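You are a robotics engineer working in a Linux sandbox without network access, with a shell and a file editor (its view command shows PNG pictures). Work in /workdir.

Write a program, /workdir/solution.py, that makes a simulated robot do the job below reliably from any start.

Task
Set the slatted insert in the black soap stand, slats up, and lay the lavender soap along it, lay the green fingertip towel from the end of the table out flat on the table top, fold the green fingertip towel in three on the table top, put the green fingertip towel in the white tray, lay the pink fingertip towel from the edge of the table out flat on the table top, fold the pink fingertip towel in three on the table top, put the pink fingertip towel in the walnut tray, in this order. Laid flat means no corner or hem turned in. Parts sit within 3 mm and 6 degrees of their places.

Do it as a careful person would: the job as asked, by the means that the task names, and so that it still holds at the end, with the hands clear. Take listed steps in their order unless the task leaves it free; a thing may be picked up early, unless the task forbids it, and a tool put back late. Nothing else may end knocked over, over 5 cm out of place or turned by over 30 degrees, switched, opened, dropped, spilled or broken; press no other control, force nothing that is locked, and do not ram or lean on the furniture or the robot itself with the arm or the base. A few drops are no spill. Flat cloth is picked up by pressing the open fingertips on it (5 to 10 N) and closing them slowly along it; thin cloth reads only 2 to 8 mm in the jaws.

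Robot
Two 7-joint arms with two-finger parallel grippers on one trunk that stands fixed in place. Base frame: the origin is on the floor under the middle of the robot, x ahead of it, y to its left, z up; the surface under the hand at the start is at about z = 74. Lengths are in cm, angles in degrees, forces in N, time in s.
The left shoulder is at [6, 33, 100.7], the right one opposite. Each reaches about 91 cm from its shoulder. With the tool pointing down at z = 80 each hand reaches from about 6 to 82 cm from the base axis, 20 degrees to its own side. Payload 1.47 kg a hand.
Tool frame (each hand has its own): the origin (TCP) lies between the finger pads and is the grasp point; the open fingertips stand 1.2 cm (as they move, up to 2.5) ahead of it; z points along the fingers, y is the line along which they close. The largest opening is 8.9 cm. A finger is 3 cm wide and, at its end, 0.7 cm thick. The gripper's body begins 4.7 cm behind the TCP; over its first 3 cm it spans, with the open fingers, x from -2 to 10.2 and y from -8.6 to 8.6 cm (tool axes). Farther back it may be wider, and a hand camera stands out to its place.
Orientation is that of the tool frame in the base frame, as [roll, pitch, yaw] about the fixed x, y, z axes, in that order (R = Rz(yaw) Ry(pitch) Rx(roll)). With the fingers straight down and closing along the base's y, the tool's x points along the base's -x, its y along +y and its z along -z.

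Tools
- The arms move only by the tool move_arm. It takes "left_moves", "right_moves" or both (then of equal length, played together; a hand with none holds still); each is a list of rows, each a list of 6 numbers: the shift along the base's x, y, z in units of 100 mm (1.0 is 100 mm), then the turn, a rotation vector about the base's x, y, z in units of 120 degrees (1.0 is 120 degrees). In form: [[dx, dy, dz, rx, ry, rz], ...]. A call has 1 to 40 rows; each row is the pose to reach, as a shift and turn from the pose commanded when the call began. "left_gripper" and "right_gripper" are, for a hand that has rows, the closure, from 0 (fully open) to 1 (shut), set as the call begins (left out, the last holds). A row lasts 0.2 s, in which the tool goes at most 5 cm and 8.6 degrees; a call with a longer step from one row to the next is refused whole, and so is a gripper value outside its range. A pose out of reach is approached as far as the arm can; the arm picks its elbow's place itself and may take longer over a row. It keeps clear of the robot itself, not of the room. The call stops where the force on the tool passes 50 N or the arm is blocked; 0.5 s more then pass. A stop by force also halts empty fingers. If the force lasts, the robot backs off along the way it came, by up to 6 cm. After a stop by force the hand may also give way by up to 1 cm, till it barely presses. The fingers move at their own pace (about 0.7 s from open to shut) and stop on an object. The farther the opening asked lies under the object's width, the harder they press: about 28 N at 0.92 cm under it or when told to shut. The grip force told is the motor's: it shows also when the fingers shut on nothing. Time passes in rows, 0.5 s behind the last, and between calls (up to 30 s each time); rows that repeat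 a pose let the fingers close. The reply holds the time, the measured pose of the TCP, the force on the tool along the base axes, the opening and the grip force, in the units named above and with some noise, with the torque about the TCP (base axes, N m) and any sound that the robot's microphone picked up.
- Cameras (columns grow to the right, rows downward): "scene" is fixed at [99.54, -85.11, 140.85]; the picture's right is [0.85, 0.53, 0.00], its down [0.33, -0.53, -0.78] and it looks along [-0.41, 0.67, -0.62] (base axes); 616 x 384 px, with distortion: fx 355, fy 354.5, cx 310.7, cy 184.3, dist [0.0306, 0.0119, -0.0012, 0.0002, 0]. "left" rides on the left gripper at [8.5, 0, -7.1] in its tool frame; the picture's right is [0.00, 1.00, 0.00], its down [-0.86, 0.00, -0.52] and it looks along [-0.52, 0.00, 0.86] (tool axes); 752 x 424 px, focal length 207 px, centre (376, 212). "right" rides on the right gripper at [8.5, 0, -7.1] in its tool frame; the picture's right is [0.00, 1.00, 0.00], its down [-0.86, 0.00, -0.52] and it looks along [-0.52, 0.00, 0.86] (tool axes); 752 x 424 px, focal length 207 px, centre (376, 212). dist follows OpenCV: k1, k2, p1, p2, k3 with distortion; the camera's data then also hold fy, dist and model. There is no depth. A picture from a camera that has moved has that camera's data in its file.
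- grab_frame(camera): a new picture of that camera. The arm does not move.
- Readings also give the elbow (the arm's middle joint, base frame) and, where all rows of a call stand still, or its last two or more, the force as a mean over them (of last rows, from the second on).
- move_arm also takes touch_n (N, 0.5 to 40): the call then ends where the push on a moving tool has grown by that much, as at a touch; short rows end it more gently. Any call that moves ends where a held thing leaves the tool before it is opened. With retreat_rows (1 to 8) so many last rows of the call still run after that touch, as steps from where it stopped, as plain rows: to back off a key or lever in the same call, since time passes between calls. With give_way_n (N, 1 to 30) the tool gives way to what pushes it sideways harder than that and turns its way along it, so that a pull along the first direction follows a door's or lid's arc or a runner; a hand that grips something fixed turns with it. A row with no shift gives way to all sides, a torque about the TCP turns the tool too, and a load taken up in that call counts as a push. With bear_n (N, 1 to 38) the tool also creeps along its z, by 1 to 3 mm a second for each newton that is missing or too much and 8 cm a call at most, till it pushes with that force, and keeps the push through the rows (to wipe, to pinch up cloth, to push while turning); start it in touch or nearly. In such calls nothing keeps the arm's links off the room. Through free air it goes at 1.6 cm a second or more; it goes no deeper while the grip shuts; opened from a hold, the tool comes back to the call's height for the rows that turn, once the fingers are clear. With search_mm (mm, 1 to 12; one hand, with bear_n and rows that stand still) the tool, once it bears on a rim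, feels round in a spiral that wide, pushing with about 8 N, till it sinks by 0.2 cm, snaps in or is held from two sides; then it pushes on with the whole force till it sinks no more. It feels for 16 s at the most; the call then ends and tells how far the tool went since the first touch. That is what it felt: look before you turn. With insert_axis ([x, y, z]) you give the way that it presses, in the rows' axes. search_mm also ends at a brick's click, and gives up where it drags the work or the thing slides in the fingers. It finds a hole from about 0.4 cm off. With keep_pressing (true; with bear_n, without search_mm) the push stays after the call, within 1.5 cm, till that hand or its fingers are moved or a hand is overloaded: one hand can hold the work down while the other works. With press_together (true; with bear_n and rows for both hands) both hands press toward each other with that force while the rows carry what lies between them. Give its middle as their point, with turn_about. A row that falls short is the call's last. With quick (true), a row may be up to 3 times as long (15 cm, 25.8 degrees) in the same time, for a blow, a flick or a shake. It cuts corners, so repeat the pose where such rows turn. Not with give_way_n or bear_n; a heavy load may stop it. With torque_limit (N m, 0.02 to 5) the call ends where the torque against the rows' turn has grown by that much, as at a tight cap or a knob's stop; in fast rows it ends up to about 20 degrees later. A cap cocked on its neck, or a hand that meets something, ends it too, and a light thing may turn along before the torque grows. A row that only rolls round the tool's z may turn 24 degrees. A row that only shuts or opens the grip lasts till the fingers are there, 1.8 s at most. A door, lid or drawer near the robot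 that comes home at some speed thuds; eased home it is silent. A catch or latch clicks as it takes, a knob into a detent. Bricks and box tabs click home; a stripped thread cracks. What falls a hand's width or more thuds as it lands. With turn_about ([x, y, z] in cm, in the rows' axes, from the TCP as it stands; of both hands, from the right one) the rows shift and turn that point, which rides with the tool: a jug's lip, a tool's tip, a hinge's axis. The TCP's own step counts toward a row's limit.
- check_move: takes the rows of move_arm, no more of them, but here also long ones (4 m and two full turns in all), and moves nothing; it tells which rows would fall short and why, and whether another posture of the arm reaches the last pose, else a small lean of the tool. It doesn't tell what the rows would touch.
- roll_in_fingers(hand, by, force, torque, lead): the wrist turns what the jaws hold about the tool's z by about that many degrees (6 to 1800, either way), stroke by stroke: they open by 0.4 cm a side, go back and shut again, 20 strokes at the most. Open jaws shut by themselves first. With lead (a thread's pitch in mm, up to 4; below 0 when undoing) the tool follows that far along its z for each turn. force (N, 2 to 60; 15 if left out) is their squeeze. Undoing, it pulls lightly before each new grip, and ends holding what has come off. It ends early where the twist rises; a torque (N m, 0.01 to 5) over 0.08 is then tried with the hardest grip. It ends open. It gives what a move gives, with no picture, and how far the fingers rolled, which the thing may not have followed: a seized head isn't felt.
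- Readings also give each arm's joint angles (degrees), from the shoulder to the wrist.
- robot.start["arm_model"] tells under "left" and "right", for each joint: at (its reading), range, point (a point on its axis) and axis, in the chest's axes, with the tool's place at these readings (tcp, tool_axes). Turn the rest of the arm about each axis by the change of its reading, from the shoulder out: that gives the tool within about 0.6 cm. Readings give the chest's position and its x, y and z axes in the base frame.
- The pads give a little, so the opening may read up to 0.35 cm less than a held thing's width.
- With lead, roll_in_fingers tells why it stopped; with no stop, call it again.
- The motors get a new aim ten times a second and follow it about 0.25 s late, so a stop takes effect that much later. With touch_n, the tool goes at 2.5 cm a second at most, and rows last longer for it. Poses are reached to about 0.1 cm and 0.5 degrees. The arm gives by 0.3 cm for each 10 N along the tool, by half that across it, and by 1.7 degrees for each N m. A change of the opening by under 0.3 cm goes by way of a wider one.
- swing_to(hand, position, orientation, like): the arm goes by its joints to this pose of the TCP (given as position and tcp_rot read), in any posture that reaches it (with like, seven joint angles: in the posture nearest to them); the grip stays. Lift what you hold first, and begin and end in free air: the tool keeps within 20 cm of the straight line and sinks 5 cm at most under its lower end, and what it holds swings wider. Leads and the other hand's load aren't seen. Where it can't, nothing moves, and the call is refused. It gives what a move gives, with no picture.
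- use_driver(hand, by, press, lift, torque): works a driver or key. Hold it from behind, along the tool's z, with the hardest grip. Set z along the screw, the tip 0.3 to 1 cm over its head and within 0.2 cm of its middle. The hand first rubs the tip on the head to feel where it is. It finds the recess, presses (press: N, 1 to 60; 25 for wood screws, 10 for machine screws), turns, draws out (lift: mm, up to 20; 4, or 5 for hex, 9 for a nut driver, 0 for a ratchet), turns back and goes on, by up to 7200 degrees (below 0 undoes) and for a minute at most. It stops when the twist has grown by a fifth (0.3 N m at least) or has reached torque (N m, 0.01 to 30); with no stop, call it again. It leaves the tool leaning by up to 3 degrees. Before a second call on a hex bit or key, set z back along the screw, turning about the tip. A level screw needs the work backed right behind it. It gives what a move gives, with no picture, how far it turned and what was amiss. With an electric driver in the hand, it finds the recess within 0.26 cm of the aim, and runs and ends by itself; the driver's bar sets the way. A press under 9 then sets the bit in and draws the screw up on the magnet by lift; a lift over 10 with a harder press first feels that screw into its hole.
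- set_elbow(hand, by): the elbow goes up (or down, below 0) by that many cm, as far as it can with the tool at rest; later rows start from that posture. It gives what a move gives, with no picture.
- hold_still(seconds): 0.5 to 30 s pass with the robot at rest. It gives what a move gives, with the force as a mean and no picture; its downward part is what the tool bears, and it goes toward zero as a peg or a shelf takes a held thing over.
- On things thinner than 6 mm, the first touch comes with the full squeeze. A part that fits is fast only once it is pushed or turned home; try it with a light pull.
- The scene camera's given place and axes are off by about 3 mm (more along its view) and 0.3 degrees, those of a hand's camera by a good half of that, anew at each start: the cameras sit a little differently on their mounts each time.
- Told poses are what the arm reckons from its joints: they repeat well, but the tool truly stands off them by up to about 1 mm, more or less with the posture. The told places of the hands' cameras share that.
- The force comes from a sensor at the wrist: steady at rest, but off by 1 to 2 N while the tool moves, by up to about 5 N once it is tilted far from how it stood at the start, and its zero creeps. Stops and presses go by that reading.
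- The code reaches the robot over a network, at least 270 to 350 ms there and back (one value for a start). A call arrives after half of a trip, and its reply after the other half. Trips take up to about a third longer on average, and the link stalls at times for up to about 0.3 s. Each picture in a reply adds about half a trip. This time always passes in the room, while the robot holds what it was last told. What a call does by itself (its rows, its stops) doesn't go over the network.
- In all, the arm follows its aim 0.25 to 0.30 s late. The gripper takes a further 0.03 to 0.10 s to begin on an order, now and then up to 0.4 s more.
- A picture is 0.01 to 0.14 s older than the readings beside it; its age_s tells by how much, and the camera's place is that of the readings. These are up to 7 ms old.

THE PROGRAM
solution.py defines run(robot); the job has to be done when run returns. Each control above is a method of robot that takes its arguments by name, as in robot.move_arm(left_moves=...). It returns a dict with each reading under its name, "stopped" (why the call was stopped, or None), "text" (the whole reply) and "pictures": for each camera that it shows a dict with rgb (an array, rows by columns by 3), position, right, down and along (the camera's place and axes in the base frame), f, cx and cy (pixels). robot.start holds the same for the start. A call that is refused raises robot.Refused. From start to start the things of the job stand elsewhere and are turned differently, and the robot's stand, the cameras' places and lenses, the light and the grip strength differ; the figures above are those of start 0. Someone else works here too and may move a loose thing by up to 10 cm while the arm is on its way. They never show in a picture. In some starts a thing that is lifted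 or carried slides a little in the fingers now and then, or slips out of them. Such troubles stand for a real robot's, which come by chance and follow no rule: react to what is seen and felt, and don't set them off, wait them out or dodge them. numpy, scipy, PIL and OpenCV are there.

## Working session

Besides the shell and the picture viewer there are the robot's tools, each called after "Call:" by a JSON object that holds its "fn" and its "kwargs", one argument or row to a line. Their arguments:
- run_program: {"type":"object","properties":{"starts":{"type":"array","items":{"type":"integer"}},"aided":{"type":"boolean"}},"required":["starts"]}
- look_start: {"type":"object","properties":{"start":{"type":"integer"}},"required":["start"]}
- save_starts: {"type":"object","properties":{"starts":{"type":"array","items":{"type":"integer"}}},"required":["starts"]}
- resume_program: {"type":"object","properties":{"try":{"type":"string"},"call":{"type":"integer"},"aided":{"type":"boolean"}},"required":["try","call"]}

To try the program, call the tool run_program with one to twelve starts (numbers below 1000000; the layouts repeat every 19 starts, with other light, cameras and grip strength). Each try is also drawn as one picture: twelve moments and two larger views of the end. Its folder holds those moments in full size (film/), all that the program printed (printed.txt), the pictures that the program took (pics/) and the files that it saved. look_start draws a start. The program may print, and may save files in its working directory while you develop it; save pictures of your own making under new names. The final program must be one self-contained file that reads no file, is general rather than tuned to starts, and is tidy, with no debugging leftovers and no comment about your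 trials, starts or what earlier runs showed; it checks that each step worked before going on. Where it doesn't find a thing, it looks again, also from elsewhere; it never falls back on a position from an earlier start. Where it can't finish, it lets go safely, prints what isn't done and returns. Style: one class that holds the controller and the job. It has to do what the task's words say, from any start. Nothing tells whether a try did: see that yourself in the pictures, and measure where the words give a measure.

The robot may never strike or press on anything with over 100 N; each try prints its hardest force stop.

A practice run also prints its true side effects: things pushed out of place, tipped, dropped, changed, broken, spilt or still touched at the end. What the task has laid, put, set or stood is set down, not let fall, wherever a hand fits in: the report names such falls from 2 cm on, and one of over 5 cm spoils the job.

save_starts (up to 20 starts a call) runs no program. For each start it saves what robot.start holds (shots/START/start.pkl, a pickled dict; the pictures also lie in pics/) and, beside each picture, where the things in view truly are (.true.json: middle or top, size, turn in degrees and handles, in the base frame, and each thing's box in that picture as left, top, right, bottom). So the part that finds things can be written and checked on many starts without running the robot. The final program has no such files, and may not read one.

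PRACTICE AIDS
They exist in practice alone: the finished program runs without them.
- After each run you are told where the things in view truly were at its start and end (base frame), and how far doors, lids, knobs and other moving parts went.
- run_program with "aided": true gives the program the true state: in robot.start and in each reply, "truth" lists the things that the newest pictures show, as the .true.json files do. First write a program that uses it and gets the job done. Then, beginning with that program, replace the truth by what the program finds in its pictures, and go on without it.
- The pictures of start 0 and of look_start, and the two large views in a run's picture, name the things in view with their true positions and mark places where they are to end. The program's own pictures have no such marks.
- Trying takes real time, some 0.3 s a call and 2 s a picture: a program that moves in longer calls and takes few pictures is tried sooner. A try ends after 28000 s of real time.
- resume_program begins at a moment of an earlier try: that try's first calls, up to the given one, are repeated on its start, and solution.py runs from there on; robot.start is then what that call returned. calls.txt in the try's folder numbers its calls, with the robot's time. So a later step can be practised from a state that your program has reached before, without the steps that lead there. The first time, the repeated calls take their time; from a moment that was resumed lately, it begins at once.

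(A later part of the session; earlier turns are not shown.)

```bash
cd /workdir; ls; wc -l src/*.py; cat src/a_base.py
```

```text
exp
lab.py
pics
runs
shots
solution.py
src
src_011
start0
tools
view
   218 src/a_base.py
   176 src/b_eye.py
   155 src/c_parts.py
   880 src/core.py
   379 src/core_old.py
   220 src/d_cloth.py
    49 src/dev.py
   111 src/e_fold.py
    84 src/eye.py
  2272 total
"""Sets up the soap stand, then lays out, folds and puts away the two fingertip towels."""
import contextlib
import itertools

import cv2
import numpy as np
from scipy import ndimage
from scipy.spatial.transform import Rotation

HANDS = ("left", "right")
SIDE = {"left": 1, "right": -1}
SHOULDER = {"left": np.array([6.0, 33.0, 100.7]), "right": np.array([6.0, -33.0, 100.7])}
TABLE = 74.0      # height of the table top
TIP = 2.45        # the shut fingertips stand this far ahead of the TCP
JAWS = 8.88       # largest opening
REACH = 63.0      # largest stretch of an arm, see Job.stretch_of
LONG, SHORT = 30.0, 27.0    # sides of a towel

# Length, width, height and the radius of the edges.
SHAPE = {"stand": (11.2, 7.1, 1.8, 0.3), "insert": (10.0, 5.6, 1.7, 0.05), "soap": (6.8, 4.2, 2.2, 0.6),
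         "walnut tray": (34.5, 14.5, 2.6, 0.3), "white tray": (34.5, 14.5, 2.6, 0.3)}
# Height of a part's foot in the stand, and of the fingertips over its foot when it is gripped.
SEAT = {"insert": 1.0, "soap": 2.7}
GRIP = {"insert": 0.7, "soap": 0.45}
# Tints (log R/G, log B/G, log G) against the wood of the table, and how far they spread.
TINT = {"stand": ((-0.19, 0.36, -0.65), (0.1, 0.18, 0.6)), "soap": ((-0.09, 0.62, 0.08), (0.09, 0.16, 0.4)),
        "walnut tray": ((0.04, 0.22, -0.55), (0.2, 0.12, 0.27)), "white tray": ((-0.22, 0.39, 0.55), (0.1, 0.18, 0.45))}
CLOTH = {"green": np.array([-0.38, 0.15, -0.22]), "pink": np.array([0.04, 0.33, 0.05])}
TRAY = {"green": "white tray", "pink": "walnut tray"}
# Places (x, y) and pitch of the left and the right hand for a look over the whole table.
VIEWPOINTS = (((50, 20, 25), (47, -30, 10)), ((44, 12, 10), (52, -42, 25)), ((54, 0, 25), (45, -55, 10)))


def unit(v):
    return np.asarray(v, float) / max(np.linalg.norm(v), 1e-9)


def distance(a, b):
    return np.linalg.norm(np.asarray(a)[..., :2] - np.asarray(b)[..., :2], axis=-1)


def heading(v):
    return np.degrees(np.arctan2(v[1], v[0]))


def direction(angle):
    return np.array([np.cos(np.radians(angle)), np.sin(np.radians(angle))])


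def wrap(angle, period=360.0):
    return (angle + period / 2) % period - period / 2


def turn(axis, angle):
    return Rotation.from_rotvec(np.radians(angle) * np.asarray(axis, float)).as_matrix()


def box_corners(place, length, width):
    along, across = length / 2 * direction(place[2]), width / 2 * direction(place[2] + 90)
    return place[:2] + np.array([along - across, along + across, across - along, -along - across])


def outside(points, place, length, width):
    """How far the points lie outside a rectangle; below zero inside it."""
    offset = points - place[:2]
    return np.maximum(np.abs(offset @ direction(place[2])) - length / 2, np.abs(offset @ direction(place[2] + 90)) - width / 2)


class Job:
    """The controller and the job.

    A pose is (x, y, height of the fingertips over the table, yaw, pitch); a place is (x, y, heading).
    """

    def __init__(self, robot):
        self.robot = robot
        self.state = robot.start
        self.stance = {h: np.array([SIDE[h] * 180.0, 0.0]) for h in HANDS}    # yaw and pitch, with whole turns kept
        self.holding = set()
        self.places = {}
        self.bounds = None     # near edge, right end and left end of the table
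        self.middle = None     # middle of the free part of the table
        self.shading = None    # x, y and brightness of points on the towel seen last

    # ------------------------------------------------------------------ moving

    def call(self, name, **args):
        reply = getattr(self.robot, name)(**args)
        if "left_position" in reply:
            self.state = reply
        return reply

    def frame(self, hand):
        return (np.array(self.state[hand + "_position"], float),
                Rotation.from_euler("xyz", self.state[hand + "_tcp_rot"], degrees=True).as_matrix())

    def pose(self, hand):
        position, axes = self.frame(hand)
        return np.r_[position + TIP * axes[:, 2] - [0, 0, TABLE], self.stance[hand]]

    def gap(self, hand):
        return self.state[hand + "_finger_gap"]

    @staticmethod
    def axes_of(pose):
        return turn([0, 0, 1], pose[3]) @ turn([0, 1, 0], pose[4]) @ np.diag([-1.0, 1, -1])

    @staticmethod
    def stretch_of(hand, pose, axes):
        """How far the shoulder is from the wrist's bend when the fingertips are at this pose."""
        arm = np.add(pose[:3], [0, 0, TABLE]) - (24.7 + TIP) * axes[:, 2] - SHOULDER[hand]
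        along = arm @ axes[:, 2]
        return np.hypot(along, np.sqrt(max(arm @ arm - along ** 2, 0)) - 7.6)

    def tool_frame(self, hand, pose):
        """The TCP and the tool's axes for a pose; the tool leans outward as far as the reach needs."""
        tip, axes = pose[:3] + [0, 0, TABLE], self.axes_of(pose)
        if self.stretch_of(hand, pose, axes) > REACH:
            across = unit(np.cross(tip - SHOULDER[hand], [0, 0, 1]))
            low, high = 0.0, 50.0
            for _ in range(10):
                lean = (low + high) / 2
                low, high = (lean, high) if self.stretch_of(hand, pose, turn(across, lean) @ axes) > REACH else (low, lean)
            axes = turn(across, high) @ axes
        return tip - TIP * axes[:, 2], axes

    def rows_for(self, routes, speed):
        """Cuts routes into rows: for each row and hand the TCP, the tool's axes and the stance."""
        last = {h: self.pose(h) for h in routes}
        before = {h: self.frame(h) for h in routes}
        rows = []
        for leg in zip(*routes.values()):
            goal = {h: np.r_[point, last[h][len(point):]] for h, point in zip(routes, leg)}
            steps = int(max(max(np.linalg.norm((goal[h] - last[h])[:3]) / (0.2 * speed),
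                                np.linalg.norm((goal[h] - last[h])[3:]) / 8.3) for h in routes)) + 1
            for share in np.arange(1, steps + 1) / steps:
                pose = {h: last[h] + share * (goal[h] - last[h]) for h in routes}
                after = {h: self.tool_frame(h, pose[h]) for h in routes}
                shift = {h: after[h][0] - before[h][0] for h in routes}
                spin = {h: Rotation.from_matrix(after[h][1] @ before[h][1].T).as_rotvec(degrees=True) for h in routes}
                parts = int(max(max(np.linalg.norm(shift[h]) / 4.95, np.linalg.norm(spin[h]) / 8.5) for h in routes)) + 1
                rows += [{h: (before[h][0] + part * shift[h], turn(spin[h], part) @ before[h][1], pose[h][3:]) for h in routes}
                         for part in np.arange(1, parts + 1) / parts]
                before = after
            last = goal
        return rows

    def move(self, routes, speed=24.0, opening=None, **options):
        """Moves the hands together through their poses (what a pose leaves out stays). True if they got there."""
        rows = self.rows_for(routes, speed)
        origin = {h: self.frame(h) for h in routes}
        for first in range(0, len(rows), 40):
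            batch, args = rows[first:first + 40], dict(options)
            for h in routes:
                args[h + "_moves"] = [((row[h][0] - origin[h][0]) / 10).tolist()
                                      + (Rotation.from_matrix(row[h][1] @ origin[h][1].T).as_rotvec(degrees=True) / 120).tolist()
                                      for row in batch]
                if opening is not None and h not in self.holding:
                    args[h + "_gripper"] = float(np.clip(1 - opening / JAWS, 0, 1))
            reply = self.call("move_arm", **args)
            origin = batch[-1]
            short = reply["stopped"] or "approached as far" in reply["text"]
            if short:
                origin = min(batch, key=lambda row: sum(np.linalg.norm(row[h][0] - self.frame(h)[0])
                                                        + 10 * np.linalg.norm(row[h][1] - self.frame(h)[1]) for h in routes))
            self.stance.update({h: origin[h][2] for h in routes})
            if short:
                return False
        return True

    def jaws(self, hands, opening, rows=3, **options):
        for h in hands:
            options[h + "_moves"] = [[0.0] * 6] * rows
            if opening is not None:
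                options[h + "_gripper"] = float(np.clip(1 - opening / JAWS, 0, 1))
        self.call("move_arm", **options)

    def release(self, hands, opening):
        self.jaws(hands, opening)
        self.holding -= set(hands)

    def travel(self, goals, opening=None, clear=10.0):
        """Takes hands to their goals by way of a clear height; other empty hands go out of the way."""
        goals = {h: goals.get(h) or self.parked(h) for h in HANDS if h in goals or h not in self.holding}
        for attempt in range(2):
            wound_up = any(abs(self.state[h + "_joint angles"][2]) > 60 for h in HANDS)
            if (attempt or wound_up) and not self.holding:
                self.take_posture()
            routes = {}
            for h, goal in goals.items():
                now = self.pose(h)
                rise = max(now[2], clear) if distance(now, goal) > 3 else now[2]
                routes[h] = [[*now[:2], rise], [*goal[:2], max(goal[2], min(rise, clear)), *goal[3:]], goal]
            if self.move(routes, opening=opening):
                return True
            if self.holding:
                break
        return False

    def parked(self, hand):
        return [42, np.clip(self.middle[1] + SIDE[hand] * 38, -60, self.bounds[2] - 3), 25, SIDE[hand] * 180, 0]

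    @staticmethod
    def yaw_for(hand, closing, near=205):
        """The yaw at which the jaws close along this heading."""
        near *= SIDE[hand]
        return near + wrap(closing - 90 - near, 180)

    def take_posture(self):
        """Brings both arms into an elbow-up posture with the wrists mid-range."""
        for h in sorted(HANDS, key=lambda h: SIDE[h] * self.pose(h)[1]):
            rise = 18 - self.pose(h)[2]
            if rise > 1:
                self.call("move_arm", **{h + "_moves": [[0, 0, rise * k / 50, 0, 0, 0] for k in range(1, 6)]})
            with contextlib.suppress(self.robot.Refused):
                self.call("swing_to", hand=h, position=[44.0, SIDE[h] * 22.0, 104.0], orientation=[180.0, 0.0, 0.0],
                          like=[16, -18, 0, 125, 0, 73, 16])
                self.stance[h] = np.array([SIDE[h] * 180.0, 0.0])
```

```bash
cd /workdir; cat src/b_eye.py
```

```text
    # ------------------------------------------------------------------ seeing

    def picture(self, hand):
        return dict(self.call("grab_frame", camera=hand)["pictures"][hand], gap=self.gap(hand))

    @staticmethod
    def project(picture, points):
        rays = np.asarray(points, float) - picture["position"]
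        depth = np.maximum(rays @ picture["along"], 1e-3)
        x, y = rays @ picture["right"] / depth, rays @ picture["down"] / depth
        if "dist" in picture:
            k1, k2, p1, p2, k3 = picture["dist"]
            r = x * x + y * y
            gain = 1 + r * (k1 + r * (k2 + r * k3))
            x, y = x * gain + 2 * p1 * x * y + p2 * (r + 2 * x * x), y * gain + p1 * (r + 2 * y * y) + 2 * p2 * x * y
        pixels = [picture["cx"] - 0.5 + picture["f"] * x, picture["cy"] - 0.5 + picture.get("fy", picture["f"]) * y]
        return np.clip(np.stack(pixels, -1), -1e4, 1e4).astype(np.float32)

    def top_view(self, picture, centre, half, height, cell):
        """A map of the picture at one height: each cell's place and its tint against the wood (NaN where unseen)."""
        image = cv2.GaussianBlur(picture["rgb"].astype(np.float32), (0, 0), 0.7)
        rows, columns = np.indices(image.shape[:2])
        down, aside = (rows - picture["cy"]) / picture["f"], np.abs(columns - picture["cx"]) / picture["f"]
        inner = picture["gap"] / 24 - 0.03
        fingers = (down > 0.03 + picture["gap"] / 80) & (aside > inner) & (aside < inner + 0.1 + down)
        image[fingers | (down > 0.7)] = np.nan
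        steps = np.arange(-half, half, cell)
        xy = np.stack(np.meshgrid(centre[0] + steps, centre[1] + steps, indexing="ij"), -1)
        pixels = self.project(picture, np.dstack([xy, np.full(xy.shape[:2], TABLE + height)]))
        log = np.log(cv2.remap(image, pixels, None, cv2.INTER_LINEAR, borderValue=[np.nan] * 3) + 4)
        tint = np.stack([log[..., 0] - log[..., 1], log[..., 2] - log[..., 1], log[..., 1]], -1)
        wood = np.array([0.24, -0.42, 0.0])
        for radius in (0.2, 0.1):
            alike = (distance(tint, wood) < radius) & (tint[..., 2] > 3.8)
            wood = np.median(tint[alike], axis=0) if alike.any() else wood
        return xy, tint - wood

    def on_table(self, xy):
        near, right, left = self.bounds
        return (xy[..., 0] > near + 0.2) & (xy[..., 1] > right) & (xy[..., 1] < left - 0.2)

    def off(self, xy, thing):
        return outside(xy, self.places[thing], *SHAPE[thing][:2])

    def measure_table(self, pictures):
        found = []
        for picture in pictures:
            xy, tint = self.top_view(picture, (60, -25), 95, 0, 0.25)
            wood = ndimage.binary_opening((distance(tint, [0, 0]) < 0.17) & (tint[..., 2] > -0.8), iterations=2)
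            labels = ndimage.label(wood)[0]
            wood = labels == np.argmax(np.bincount(labels[wood], minlength=1))
            near = np.percentile(xy[wood.argmax(0)[wood.any(0)], 0, 0], 12)
            found.append((near, *np.percentile(xy[wood][:, 1], [0.2, 99.8])))
        found = np.array(found)
        self.bounds = found[:, 0].mean(), found[:, 1].min(), found[:, 2].max()

    def find(self, picture, thing, centre, half, foot=0.0):
        """Where a thing is roughly, and how clearly it shows: the insert by its slots, the others by their tint."""
        length, width, height, _ = SHAPE[thing]
        xy, tint = self.top_view(picture, centre, half, foot + 0.7 * height, 0.25)
        tint[..., 2] = np.maximum(tint[..., 2], -1.5 if thing == "insert" else -0.7)
        if thing == "insert":
            like = 2 * np.minimum(tint[..., 2], 0.3)
        else:
            like = np.clip(2.5 * np.exp(-0.5 * np.sum(((tint - TINT[thing][0]) / TINT[thing][1]) ** 2, -1)) - 0.45, 0, 1)
        like = np.float32(np.nan_to_num(like) * self.on_table(xy))
        steps = np.arange(-int(2.3 * length) - 9, int(2.3 * length) + 10) * 0.25
        grid = np.stack(np.meshgrid(steps, steps, indexing="ij"), -1)
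        best = (0.0, np.r_[centre[:2], 0])
        for angle in range(-90, 90, 5):
            out, aside = outside(grid, np.array([0, 0, angle]), length, width), grid @ direction(angle + 90)
            masks = [(out < 0, (out > 0.3) & (out < 2))]
            if thing == "insert":
                masks = [((out < 0) & (np.abs(aside - slat) < 0.3), (out < 0) & (np.abs(aside - slot) < 0.25))
                         for slot, slat in ((-1.57, -0.78), (0, -0.78), (0, 0.78), (1.57, 0.78))]
            score = np.min([cv2.filter2D(like, -1, more / more.sum() - less / less.sum(), borderType=cv2.BORDER_CONSTANT)
                            for more, less in masks], axis=0)
            k = np.unravel_index(np.argmax(score), score.shape)
            if score[k] > best[0]:
                best = (score[k], np.r_[xy[k], angle])
        return best

    @staticmethod
    def blocks(thing):
        """A thing's shape as convex point clouds: one rounded box, or the insert's four slats."""
        length, width, height, radius = SHAPE[thing]
        boxes = [(0, width, 0)]
        if thing == "insert":
            boxes = [(y, 0.9, 0.9) for y in np.linspace(0.45 - width / 2, width / 2 - 0.45, 4)]
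        ball = radius * np.array([unit(v) for v in itertools.product(range(-2, 3), repeat=3)])
        cores = [itertools.product((radius - length / 2, length / 2 - radius), (y - w / 2 + radius, y + w / 2 - radius),
                                   (foot + radius, height - radius)) for y, w, foot in boxes]
        return [(np.array(list(core))[:, None] + ball).reshape(-1, 3) for core in cores]

    def fit(self, picture, thing, place, foot=0.0, span=(1.2, 0.7, 9)):
        """Refines a place until the thing's outline lies on the picture's edges. Gives the edges' strength too."""
        rgb = picture["rgb"].astype(np.float32)
        colours = np.sqrt(rgb + 4) @ np.float32([[1, -1, 0], [0, -1, 1], [0.15, 0.15, 0.15]]).T
        if thing == "stand":    # its rim glints, so only the step from grey inside to wood outside counts
            colours = 0.05 * (rgb[..., 0] - rgb[..., 2])

        def pixels(points, places):
            c, s = direction(places[:, 2:3])
            return self.project(picture, np.stack([places[:, :1] + c * points[:, 0] - s * points[:, 1],
                                                   places[:, 1:2] + s * points[:, 0] + c * points[:, 1],
                                                   0 * c + points[:, 2] + TABLE + foot], -1))

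        for blur, scale in ((1.6, 1), (0.8, 0.3), (0.8, 0.08)):
            points, normals = [], []
            for block in self.blocks(thing):
                seen = pixels(block, place[None])[0]
                hull = cv2.convexHull(seen, returnPoints=False)[:, 0]
                for a, b in zip(hull, np.roll(hull, -1)):
                    count = min(round(distance(seen[a], seen[b]) / 3), 60)
                    points += [block[a] + (block[b] - block[a]) * (k + 0.5) / count for k in range(count)]
                    normals += [unit(seen[b] - seen[a])[::-1] * [1.5 * blur, -1.5 * blur]] * count
            trials = np.array(list(itertools.product(*(np.linspace(-1, 1, n) for n in (17, 13, 9))))) * span * scale
            places = place + trials @ turn([0, 0, 1], place[2]).T
            at, normals = pixels(np.array(points), places), np.float32(normals)
            image = cv2.GaussianBlur(colours, (0, 0), blur)
            jump = cv2.remap(image, at + normals, None, cv2.INTER_LINEAR) - cv2.remap(image, at - normals, None, cv2.INTER_LINEAR)
            score = np.sqrt(np.maximum(jump, 0) if thing == "stand" else np.linalg.norm(jump, axis=-1)).mean(1)
            place = places[np.argmax(score)]
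        return score.max(), place

    def outline(self, picture, colour, centre, half=34, height=0.4):
        """The rim of a towel as an anticlockwise ring of points 0.25 cm apart, or None."""
        xy, tint = self.top_view(picture, centre, half, height, 0.1)
        own = CLOTH[colour]
        share = tint[..., :2] @ own[:2] / (own[:2] @ own[:2])
        aside = np.abs(tint[..., :2] @ unit([-own[1], own[0]]))
        mask = ((share > 0.5) & (share < 1.6) & (aside < 0.15) & (tint[..., 2] > -1.4)
                & (tint[..., 0] + tint[..., 2] < own[0] + own[2] + 0.42) & self.on_table(xy))
        if colour == "pink":
            mask &= (self.off(xy, "walnut tray") > 1.5) | (tint[..., 1] + 0.25 * tint[..., 2] > 0.22)
        mask = cv2.morphologyEx(mask.astype(np.uint8), cv2.MORPH_OPEN, np.ones((5, 5), np.uint8))
        contour = max(cv2.findContours(mask, cv2.RETR_EXTERNAL, cv2.CHAIN_APPROX_NONE)[0], key=cv2.contourArea, default=None)
        if contour is None or cv2.contourArea(contour) < 6000:
            return None
        inner = cv2.erode(mask, np.ones((13, 13), np.uint8)) > 0
        self.shading = np.c_[xy[inner], cv2.blur(np.nan_to_num(tint[..., 2]), (7, 7))[inner]]
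        ring = ndimage.gaussian_filter1d(xy[contour[:, 0, 1], contour[:, 0, 0]], 2, axis=0, mode="wrap")
        if cv2.contourArea(ring.astype(np.float32), oriented=True) < 0:
            ring = ring[::-1]
        run = np.r_[0, np.cumsum(distance(ring[1:], ring[:-1]))]
        return np.stack([np.interp(np.arange(0, run[-1], 0.25), run, ring[:, k]) for k in range(2)], -1)

    def look_around(self, *things):
        """Finds things or towels from high over the table, from other viewpoints if need be."""
        missing = list(things)
        for spots in VIEWPOINTS:
            self.travel({h: [x, y, 38, SIDE[h] * 180, pitch] for h, (x, y, pitch) in zip(HANDS, spots)}, JAWS)
            pictures = [self.picture(h) for h in HANDS]
            if self.bounds is None:
                self.measure_table(pictures)
            for thing in list(missing):
                if thing in CLOTH:
                    rings = [self.outline(p, thing, (60, -10), 65, 1.0) for p in pictures if thing == "green" or "walnut tray" in self.places]
                    seen = [(self.area(ring) * 10, ring) for ring in rings if ring is not None]
                else:
                    seen = [self.find(p, thing, (60, -20), 62) for p in pictures]
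                score, place = max(seen, key=lambda pair: pair[0], default=(0, None))
                self.log("look", thing, round(score, 2), place if thing in SHAPE else place is not None and place.mean(0))  # DEV
                if score > 0.55:
                    self.places[thing] = place
                    missing.remove(thing)
            if not missing:
                return
        raise LookupError("cannot find: " + ", ".join(missing))

    def find_free_area(self, other=None):
        """The middle of the table's free part: between the trays and the other towel, before the stand."""
        right = max(box_corners(self.places[t], *SHAPE[t][:2])[:, 1].max() for t in ("walnut tray", "white tray"))
        left = self.places[other][:, 1].min() if other else self.bounds[2]
        self.middle = np.array([self.bounds[0] + 17.5, right + np.clip((left - right) / 2, 17.5, 21)])
```

```bash
cd /workdir; cat src/c_parts.py; cat src/e_fold.py
```

```text
    # ------------------------------------------------------------------ the soap stand

    def approach_for(self, hand, place):
        """The least pitch at which a hand reaches a place with its jaws across it, and the heading of its fingers."""
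        radial = heading(place[:2] - SHOULDER[hand][:2])
        head = radial + wrap(place[2] - radial, 180)
        for pitch in range(0, 34, 2):
            pose = [*place[:2], 1, 180 + head, pitch]
            if self.stretch_of(hand, pose, self.axes_of(pose)) < REACH - 0.4:
                return pitch, head
        return np.inf, head

    def plan_for(self, part):
        """The hand and pitch to take a part with, and whether that grip will do at the stand too."""
        pitches = {h: [self.approach_for(h, self.places[t])[0] for t in (part, "stand")] for h in HANDS}
        nearest = sorted(HANDS, key=lambda h: distance(SHOULDER[h], self.places[part]))
        hand = min(nearest, key=lambda h: max(pitches[h]))
        if max(pitches[hand]) <= 12:
            return hand, max(pitches[hand]), True
        hand = min(nearest, key=lambda h: pitches[h][0])
        return hand, pitches[hand][0], False

    def over(self, hand, place, height, pitch):
        """The pose at which the lower corners of the pads are this high over the middle of a place."""
        head = self.approach_for(hand, place)[1]
        xy = place[:2] + min(0.035 * pitch, 0.7) * direction(head)
        return [*xy, height + 1.5 * np.sin(np.radians(pitch)), SIDE[hand] * 180 + head, pitch]

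    def look_closely(self, hand, thing, pitch, foot=0.0):
        """Hovers over a thing and measures it. Gives the picture, or None if the thing is no longer under the hand."""
        expected = self.places[thing]
        self.travel({hand: self.over(hand, expected, 9, pitch)}, JAWS)
        picture = self.picture(hand)
        score, place = self.fit(picture, thing, expected, foot)
        self.log("close", thing, round(score, 2), place, expected)  # DEV
        if foot == 0 and (thing != "stand" or score < 0.75):
            clear, rough = self.find(picture, thing, expected, 20)
            self.log("rough", thing, round(clear, 2), rough)  # DEV
            if clear < 0.4:
                self.look_around(thing)
                return None
            score, place = max((score, place), self.fit(picture, thing, rough), key=lambda pair: pair[0])
        self.places[thing] = place
        return picture if distance(place, expected) < 2 and abs(wrap(place[2] - expected[2], 180)) < 15 else None

    def inspect_stand(self, hand, pitch):
        for _ in range(4):
            picture = self.look_closely(hand, "stand", pitch)
            if picture is not None:
                return picture
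        raise LookupError("cannot find: stand")

    def seen_in_stand(self, picture, part):
        """Where a part lies in the stand, or None if it is not there."""
        place = stand = self.places["stand"]
        if part == "soap":
            clear, rough = self.find(picture, part, stand, 12, SEAT[part])
            if clear < 0.5 or distance(rough, stand) > 3.5:
                return None
            place = np.r_[rough[:2], stand[2] + wrap(rough[2] - stand[2], 180)]
        score, place = self.fit(picture, part, place, SEAT[part], (1.5, 0.7, 9))
        self.log("in stand", part, round(score, 2), place - stand)  # DEV
        return place if score > 0.85 else None

    def slide_nearer(self, hand, part):
        """Draws a part that is too far to grip toward the robot, with the fingertips on its top."""
        place, top = self.places[part], SHAPE[part][2]
        radial = heading(place[:2] - SHOULDER[hand][:2])
        others = np.vstack([box_corners(self.places[t], *SHAPE[t][:2]) for t in SHAPE if t != part] + [self.places["green"]])
        goals = [place[:2] - 7 * direction(radial + swerve) for swerve in (0, 20, -20, 40, -40)]
        goal = max(goals, key=lambda xy: min(distance(others, xy).min(), 8))
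        spot = place[:2] + 1.3 * direction(radial)
        self.travel({hand: [*spot, top + 2.5, SIDE[hand] * 180 + radial, 30]}, 2.5)
        self.move({hand: [[*spot, top - 0.3]]}, speed=2, touch_n=3)
        self.jaws([hand], None, bear_n=5)
        self.move({hand: [[*(spot + goal - place[:2]), self.pose(hand)[2]]]}, speed=4, bear_n=5)
        self.places[part] = np.r_[goal, place[2]]

    def take_part(self, hand, part, pitch, foot, grip):
        width = SHAPE[part][1]
        self.move({hand: [self.over(hand, self.places[part], foot + SHAPE[part][2] + 1, pitch)]}, opening=width + 1.5)
        if self.move({hand: [self.over(hand, self.places[part], foot + grip, pitch)]}, speed=2.5, touch_n=6):
            self.jaws([hand], width - 1)
            if abs(self.gap(hand) - width) < 0.4:
                self.holding.add(hand)
                return True
            self.jaws([hand], width + 1.5)
        return False

    def set_down(self, hand, pose, above):
        """Lowers the held part until it rests. Gives how much higher that was than the pose."""
        self.move({hand: [[*pose[:2], self.pose(hand)[2], *pose[3:]], [*pose[:2], pose[2] + above]]}, speed=8)
        self.move({hand: [[*pose[:2], pose[2] - 0.7]]}, speed=1.2, touch_n=3)
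        return self.pose(hand)[2] - pose[2]

    def carry_part(self, hand, part, place, pitch, grip):
        pose = self.over(hand, place, 3.8 + grip, pitch)
        self.move({hand: [[*self.pose(hand)[:2], pose[2]], pose]}, speed=14)
        return self.gap(hand) > SHAPE[part][1] - 0.5

    def seat_part(self, hand, part, goal, pitch, grip):
        """Measures the part in the jaws over the stand and sets it in. The camera's own error cancels out."""
        score, held = self.fit(self.picture(hand), part, goal, 3.8, (1.8, 0.6, 6))
        self.log("held", round(score, 2), held - goal)  # DEV
        error = np.r_[(held - goal)[:2], 0]
        rest = self.set_down(hand, self.over(hand, goal - error, SEAT[part] + grip, pitch), 1.0)
        self.log("rest", rest)  # DEV
        return abs(rest) < 0.45

    def put_aside(self, hand, part, pitch, grip):
        other = self.places["soap" if part == "insert" else "insert"]
        spot = max((np.r_[self.middle + [2, y], 0] for y in (0, 9, -9)), key=lambda place: min(distance(place, other), 14))
        if self.carry_part(hand, part, spot, pitch, grip):
            self.set_down(hand, self.over(hand, spot, grip, pitch), 1.2)
        self.places[part] = spot

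    def set_in_stand(self, part, slack=0.18):
        """Puts the insert into the stand, or the soap along the insert, and checks how it sits."""
        offset, placed = np.zeros(3), False
        for _ in range(12):
            if not placed:
                hand, pitch, direct = self.plan_for(part)
            self.log("plan", part, hand, pitch, direct)  # DEV
            if np.isinf(pitch):
                self.slide_nearer(hand, part)
                self.look_closely(hand, part, 25)
                continue
            lies, placed = None, False
            if direct:
                picture = self.inspect_stand(hand, pitch)
                lies = self.seen_in_stand(picture, part)
                if part == "soap" and lies is None:
                    insert = self.seen_in_stand(picture, "insert")
                    if insert is None:
                        return False
                    offset = (insert - self.places["stand"]) / 2
            goal = self.places["stand"] + offset
            if lies is not None:
                self.places[part] = lies
                if distance(lies, goal) < slack + 0.04 * (part == "insert") and abs(lies[2] - goal[2]) < 3 + 3 * slack:
                    return True
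            elif self.look_closely(hand, part, pitch) is None or self.plan_for(part)[0] != hand:
                continue
            grip = GRIP[part] if direct else 0.2
            if self.take_part(hand, part, pitch, 0 if lies is None else SEAT[part], grip):
                if direct and self.carry_part(hand, part, goal, pitch, grip) and self.seat_part(hand, part, goal, pitch, grip):
                    self.places[part], placed = goal, True
                elif self.gap(hand) > SHAPE[part][1] - 0.5:
                    self.put_aside(hand, part, pitch, grip)
                self.release([hand], SHAPE[part][1] + 1.2)
            self.move({hand: [[*self.pose(hand)[:2], 9]]})
        return False

    def set_up_stand(self):
        return any(self.set_in_stand("insert") and self.set_in_stand("soap") for _ in range(3))

    # ------------------------------------------------------------------ folding and putting away

    def is_strip(self, ring, length):
        """True if a rim is that of a towel folded in three."""
        _, *sides = self.box(ring)
        third = LONG * SHORT / length / 3
        self.log("strip?", np.round(sides, 1), round(self.area(ring), 2))  # DEV
        return (abs(max(sides) - length) < 2.2 and min(sides) < third + 4.2
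                and 0.28 < self.area(ring) < 0.44 and self.area(ring) * LONG * SHORT > 0.8 * sides[0] * sides[1])

    def fold_in_three(self, ring):
        """Takes up the far fold line at both ends and lays it on the near hem. Gives the length of the strip."""
        place, depth, width = self.box(ring)
        third, length = (LONG / 3, SHORT) if depth > width else (SHORT / 3, LONG)
        ahead, aside, radius = direction(place[2]), direction(place[2] + 90), third - 1.75
        spots = {h: place[:2] + (third / 2 + self.shift) * ahead + SIDE[h] * (width / 2 - 2) * aside for h in HANDS}
        course = [(radius * (np.cos(t) - 1), 0.6 + (radius - 0.6) * np.sin(t)) for t in np.radians(range(30, 180, 30))]
        course.append((0.5 - 2 * radius - self.more, 1.6))
        if (self.pinch({h: (*spots[h], SIDE[h] * 270 + place[2]) for h in HANDS}, 3.5)
                and self.carry({h: [[*(spots[h] + u * ahead), z] for u, z in course] for h in HANDS}, 10)):
            self.release(HANDS, 4.5)
        self.let_go()
        return length

    def look_at_tray(self, tray):
        x, y = self.places[tray][:2]
        self.travel({"right": [x - 1.5, y, 28, -180, 13]}, JAWS)
        return self.picture("right")

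    def locate_tray(self, tray):
        """Measures where an empty tray stands now."""
        for _ in range(3):
            picture, expected = self.look_at_tray(tray), self.places[tray]
            clear, rough = self.find(picture, tray, expected, 34)
            self.log("tray", tray, round(clear, 2), rough)  # DEV
            if clear < 0.5:
                self.look_around(tray)
                continue
            self.places[tray] = self.fit(picture, tray, rough, span=(0.6, 0.4, 4))[1]
            if distance(rough, expected) < 4:
                return
        raise LookupError("cannot find: " + tray)

    def lay_in_tray(self, ring, length, tray):
        """Takes the strip by its right end, lets it hang and lays it along the tray toward the robot."""
        place, _, width = self.box(ring)
        along = direction(place[2] + 90)
        spot = ring[np.abs((ring - place[:2]) @ along + width / 2) < 3].mean(0)
        spot += along * (2.5 - width / 2 - (spot - place[:2]) @ along)
        goal, hang = self.places[tray], length - 4.3
        course = (1, hang + 6.6), (0, hang + 2.1), (6.4, hang - 2.1), (hang - 4, 6.6), (hang + 0.8, 4.6), (hang - 0.6, 2.4)
        route = [[*(goal[:2] + (length / 2 - u) * direction(goal[2])), z, goal[2] - 270] for u, z in course]
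        if (self.pinch({"right": (*spot, place[2] - 180)}, 4, 3)
                and self.carry({"right": [[*(spot + 6 * along), 15], [*(spot + [5, 8]), hang + 7], route[0]]})
                and self.carry({"right": route[1:]}, 11)):
            self.release(["right"], 4.5)
        self.let_go()

    def lies_in_tray(self, colour, length):
        """True if the tray is still where it was and the towel lies folded within it."""
        tray = TRAY[colour]
        picture, place = self.look_at_tray(tray), self.places[tray]
        ring = self.outline(picture, colour, place, height=2.0)
        moved = distance(self.fit(picture, tray, place)[1], place)
        if ring is None:
            return False
        self.places[colour] = ring
        self.log("in tray?", round(moved, 2), round(self.off(ring, tray).max(), 2))  # DEV
        return self.is_strip(ring, length) and moved < 0.9 and self.off(ring, tray).max() < 0.3

    def put_away(self, colour):
        """Lays a towel flat, folds it and puts it in its tray; begins again where a step went wrong."""
        self.find_free_area("pink" if colour == "green" else None)
        for _ in range(6):
            ring = self.lay_flat(colour)
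            if ring is None:
                break
            self.tag = "fold"; self.vary_fold()  # DEV
            length = self.fold_in_three(ring)
            self.locate_tray(TRAY[colour])
            ring = self.survey(colour, height=1.6)
            if self.is_strip(ring, length):
                self.tag = "tray"  # DEV
                self.lay_in_tray(ring, length, TRAY[colour])
                if self.lies_in_tray(colour, length):
                    return True
        return False

    def do_job(self):
        steps = [("set the insert in the stand and lay the soap on it", self.set_up_stand),
                 ("lay out, fold and put away the green towel", lambda: self.put_away("green")),
                 ("lay out, fold and put away the pink towel", lambda: self.put_away("pink")),
                 ("leave the soap in its place", lambda: self.set_in_stand("soap", slack=0.45))]
        try:
            self.take_posture()
            self.look_around(*SHAPE, *CLOTH)
            self.find_free_area("pink")
            while steps and steps[0][1]():
                self.log("DONE", steps[0][0])  # DEV
                steps.pop(0)
        except (LookupError, self.robot.Refused) as error:
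            print("Stopped:", error)
        self.let_go()
        self.take_posture()
        for name, _ in steps:
            print("Not done:", name)


def run(robot):
    Job(robot).do_job()
```

```bash
cd /workdir; cat src/d_cloth.py
```

```text
    # ------------------------------------------------------------------ the rim of a towel

    @staticmethod
    def area(ring):
        """The area within a rim, as a share of a flat towel's."""
        return cv2.contourArea(ring.astype(np.float32)) / (LONG * SHORT)

    @staticmethod
    def box(ring):
        """The smallest rectangle round a rim: its place (heading within 45 degrees of x), depth and width."""
        centre, size, angle = cv2.minAreaRect(ring.astype(np.float32))
        return np.r_[centre, wrap(angle, 90)], *(size[::-1] if abs(wrap(angle, 180)) > 45 else size)

    @staticmethod
    def angles(ring, near, far):
        """The inner angle at each point of a rim, between its stretches from near to far points away."""
        ahead, behind = (np.roll(ring, way * far, 0) - np.roll(ring, way * near, 0) for way in (-1, 1))
        return (heading(behind.T) - heading(ahead.T)) % 360

    @staticmethod
    def arc(ring, first, last):
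        return np.roll(ring, -first, 0)[:(last - first) % len(ring) + 1]

    @staticmethod
    def bulge(arc):
        return np.abs((arc - arc[0]) @ direction(heading(arc[-1] - arc[0]) + 90)).max()

    @staticmethod
    def inward(ring, point):
        return unit(ring[distance(ring, point) < 6].mean(0) - point + 0.05 * (ring.mean(0) - point))

    def corners(self, ring):
        """The tips of a rim, as {index: fault}. A true corner of one layer is sharp, square and evenly lit."""
        sharp, angle = self.angles(ring, 0, 10), self.angles(ring, 2, 16)
        faults = {}
        for k in np.flatnonzero((sharp == ndimage.minimum_filter1d(sharp, 21, mode="wrap")) & (sharp < 170)):
            light = self.shading[distance(self.shading, ring[k]) < 3.5, 2]
            uneven = light.std() if len(light) > 20 else 0.1
            faults[k] = max(sharp[k] - 100, 0) / 12 + abs(angle[k] - 91) / 40 + np.log(max(uneven, 0.015) / 0.015)
        return faults

    def whole_hems(self, ring):
        """Stretches of a rim that may be a whole hem between two true corners, as (fault, start, end)."""
        corners, hems = self.corners(ring), []
        for a, b in itertools.permutations(corners, 2):
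            misfit = np.abs(distance(ring[a], ring[b]) + 1 - [SHORT, LONG]).min()
            hems.append((misfit / 2 + self.bulge(self.arc(ring, a, b)) / 1.5 + (corners[a] + corners[b]) / 2, ring[a], ring[b]))
        return hems

    def is_flat(self, ring):
        """True if the rim has four straight sides of full length: no corner or hem is turned in."""
        corners = [np.argmin(distance(ring, corner)) for corner in box_corners(*self.box(ring))]
        sides = [self.arc(ring, a, b) for a, b in zip(corners, np.roll(corners, -1))]
        lengths, bulge = np.array([distance(s[0], s[-1]) for s in sides]), max(self.bulge(s) for s in sides)
        self.log("flat?", np.round(lengths, 1), round(bulge, 1), round(self.area(ring), 2))  # DEV
        whole = any(np.all(lengths > np.array(full) - 2) for full in ([LONG, SHORT] * 2, [SHORT, LONG] * 2))
        return whole and bulge < 0.85 and self.area(ring) > 0.935

    # ------------------------------------------------------------------ handling cloth

    def survey(self, colour, centre=None, height=0.4):
        """A towel's rim as seen from above the middle of the free area, or from above another spot."""
        x, y = self.middle if centre is None else centre[:2]
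        hand = "left" if y > self.middle[1] + 10 and not self.holding else "right"
        self.colour = colour  # DEV
        self.travel({hand: [x - 1.5, y, 28, SIDE[hand] * 180, 13]}, JAWS)
        ring = self.outline(self.picture(hand), colour, (x, y), height=height)
        if ring is None:
            self.let_go()
            self.look_around(colour)
            ring = self.places[colour]
        self.places[colour] = ring
        return ring

    def room(self, colour, xy):
        """How far a point is from the table's edges, the trays' rims, the stand and the other towel."""
        others = [distance(self.places[c], xy).min() for c in CLOTH if c != colour]
        return min(xy[0] - self.bounds[0], self.bounds[2] - xy[1], self.off(xy, "stand") - 2, *others,
                   *(abs(self.off(xy, tray)) for tray in TRAY.values()))

    def pinch(self, grasps, opening=4.5, above=2.0):
        """Presses the open fingertips on cloth and closes them along it. A grasp is (x, y, yaw)."""
        if not self.travel({h: [x, y, above, yaw, 0] for h, (x, y, yaw) in grasps.items()}, opening):
            return False
        self.move({h: [[x, y, -0.3]] for h, (x, y, _) in grasps.items()}, speed=2.5, touch_n=4)
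        if len(grasps) > 1:
            self.jaws(grasps, None, rows=4, bear_n=6)
        self.jaws(grasps, 0, bear_n=6)
        self.holding |= set(grasps)
        if all(self.gap(h) > 0.2 for h in grasps):
            return True
        self.release(grasps, opening)
        return False

    def pinch_either_way(self, hand, spot, closing, above=2.0):
        """Pinches along a heading or, where the cloth will not buckle that way, across it."""
        return any(self.pinch({hand: (*spot, self.yaw_for(hand, closing + twist))}, above=above) for twist in (0, 90))

    def has_cloth(self):
        return all(self.gap(h) > 0.1 for h in self.holding)

    def carry(self, routes, speed=16):
        return self.has_cloth() and self.move(routes, speed) and self.has_cloth()

    def let_go(self):
        """Lays what the hands hold on the free area and opens them."""
        routes = {}
        for h in self.holding:
            x, y, height = self.pose(h)[:3]
            if height > 9:
                y = np.clip(y, self.middle[1] - 14 + 6 * SIDE[h], self.middle[1] + 14 + 6 * SIDE[h])
                routes[h] = [[self.middle[0] - 6, y, height], [self.middle[0] + 8, y, 3.5]]
            else:
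                routes[h] = [[x, y, min(height, 3.5)]] * 2
        if routes:
            self.move(routes, speed=14)
            self.release(list(routes), 5)

    # ------------------------------------------------------------------ laying a towel flat

    def fetch(self, colour, ring):
        """Brings a towel that the left hand cannot take back to the free area, with the right hand."""
        centre = ring.mean(0)
        spots = [centre + share * (point - centre) for point in ring[::8] for share in (0, 0.35, 0.7)]
        spot = max(spots, key=lambda xy: min(self.room(colour, xy), distance(ring, xy).min() + 1))
        if self.pinch_either_way("right", spot, 0, above=6):
            self.carry({"right": [[*spot, 30], [self.middle[0] - 6, self.middle[1] - 4, 30]]})

    def trail(self, spot, closing):
        """Lifts the towel with the left hand and draws it out over the free area, so that a corner trails last."""
        x, y = self.middle
        course = [[x - 12 + 26 * share, y - 19 + 37 * share, z] for share, z in ((0, 38), (0.75, 20), (1, 8))]
        return (self.pinch_either_way("left", spot, closing, above=5)
                and self.carry({"left": [[*spot, 36], [*course[0], 145]]}, 24) and self.carry({"left": course[1:]}, 18))

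    def draw_taut(self, x, y, height, yaw, widest):
        """Lifts the towel between both hands and pulls it just taut. Gives half the distance between the hands."""
        half = min(distance(self.pose("left"), self.pose("right")) - 0.6, widest - 4) / 2
        if self.carry({h: [[*self.pose(h)[:2], 9], [x, y + SIDE[h] * half, height, SIDE[h] * yaw]] for h in HANDS}, 18):
            self.move({h: [[x, y + SIDE[h] * widest / 2, height]] for h in HANDS}, speed=2.5, touch_n=2)
        self.log("drawn", distance(self.pose("left"), self.pose("right")))  # DEV
        return distance(self.pose("left"), self.pose("right")) / 2 - 0.15

    def lay_doubled(self, colour, ring, tip):
        """Takes one hem beside the trailing corner as well and lays the towel doubled, with the other hem in the open."""
        held, choices = self.pose("left")[:2], []
        for way in (1, -1):
            arc = ring[(tip + way * np.arange(self.far)) % len(ring)]
            spot = arc[-1] + self.deep * direction(heading(arc[-1] - arc[-16]) + way * 90)
            aside = abs((spot - held) @ direction(heading(ring[tip] - held) + 90))
            choices.append((aside - self.bulge(arc[4:]) - 5 * max(3 - self.room(colour, spot), 0), spot))
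        spot = max(choices, key=lambda choice: choice[0])[1]
        if distance(spot, held) > 18 and self.pinch_either_way("right", spot, heading(held - spot)):
            x, y = self.middle + [0, 3]
            half = self.draw_taut(x - 11, y, 27, 180, 38)
            self.carry({h: [[x + 11.5, y + SIDE[h] * half, 2.5]] for h in HANDS})

    def open_out(self, colour, ring):
        """One try at opening a crumpled towel out so far that a whole hem shows."""
        choices = []
        for k, fault in self.corners(ring).items():
            inward = self.inward(ring, ring[k])
            spot = ring[k] + 3 * inward
            awkward = max(3.5 - self.room(colour, spot), 0) + max(self.middle[1] - 20 - spot[1], 0) + max(spot[0] - 72, 0)
            choices.append((fault + 3 * awkward, spot, heading(inward)))
        fault, spot, closing = min(choices, key=lambda choice: choice[0], default=(np.inf, None, None))
        if fault > 15:
            self.fetch(colour, ring)
        elif self.trail(spot, closing):
            ring = self.survey(colour)
            if self.holding:
                tip = int(np.argmax(distance(ring, self.pose("left"))))
                length, angle = distance(ring[tip], self.pose("left")), self.angles(ring, 2, 16)[tip]
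                self.log("trailed", round(length, 1), round(angle))  # DEV
                if length > 24 and angle < 115:
                    self.tag = "doubled%d" % self.far  # DEV
                    self.lay_doubled(colour, ring, tip)

    @staticmethod
    def hem_grasps(start, end):
        """The way a hem faces (1 away from the robot, -1 toward it) and the grasps at its corners."""
        along = unit(end - start)
        outward = np.array([along[1], -along[0]])
        way = 1 if outward[0] > 0 else -1
        spots = [end - 2 * along - 1.2 * outward, start + 2 * along - 1.2 * outward][::way]
        return way, {h: (*spot, SIDE[h] * 270 + heading(way * outward)) for h, spot in zip(HANDS, spots)}

    def lay_by_hem(self, start, end):
        """Takes a hem by its corners, lets the towel hang and lays it on the free area with that hem leading."""
        way, grasps = self.hem_grasps(start, end)
        depth = LONG if distance(start, end) < 27.6 else SHORT
        (x, y), hang = self.middle - [way * depth / 2, 0], depth - 3.75
        if self.pinch(grasps, 3.5):
            half = self.draw_taut(x - way * 1.6, y, hang + 5, 270, LONG - 3)
            course = (-1.6, hang + 2.75), (-0.6, hang - 0.75), (6.4, hang - 2.75), (hang - 3.85, 6), (hang + 1.7, 3.5), (hang + 0.3, 1.2)
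            if self.carry({h: [[x + way * u, y + SIDE[h] * half, z] for u, z in course] for h in HANDS}):
                self.release(HANDS, 4.5)
        return way

    def lay_flat(self, colour):
        """Lays a towel out flat on the free area. Gives its rim, or None."""
        ring, way, lays = self.survey(colour, self.places[colour].mean(0)), 0, 0
        for _ in range(30):
            if self.is_flat(ring) and distance(ring.mean(0), self.middle) < 5:
                return ring
            hems = [(fault + way * unit(b - a)[1], a, b) for fault, a, b in self.whole_hems(ring)
                    if fault < 3.2 and abs(unit(b - a)[1]) > 0.64
                    and all(self.room(colour, np.array(g[:2])) > 1.4 and SIDE[h] * (g[1] - self.middle[1]) > -8
                            for h, g in self.hem_grasps(a, b)[1].items())]
            if hems and self.area(ring) > 0.42 and lays < (6 if self.area(ring) > 0.75 else 2):
                self.tag = "hem"; self.log("hems", [round(h[0], 1) for h in hems])  # DEV
                way, lays = self.lay_by_hem(*min(hems, key=lambda hem: hem[0])[1:]), lays + 1
            else:
                self.tag = "trail"; self.vary()  # DEV
                self.open_out(colour, ring)
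                way = lays = 0
            self.let_go()
            ring = self.survey(colour)
        return None
```

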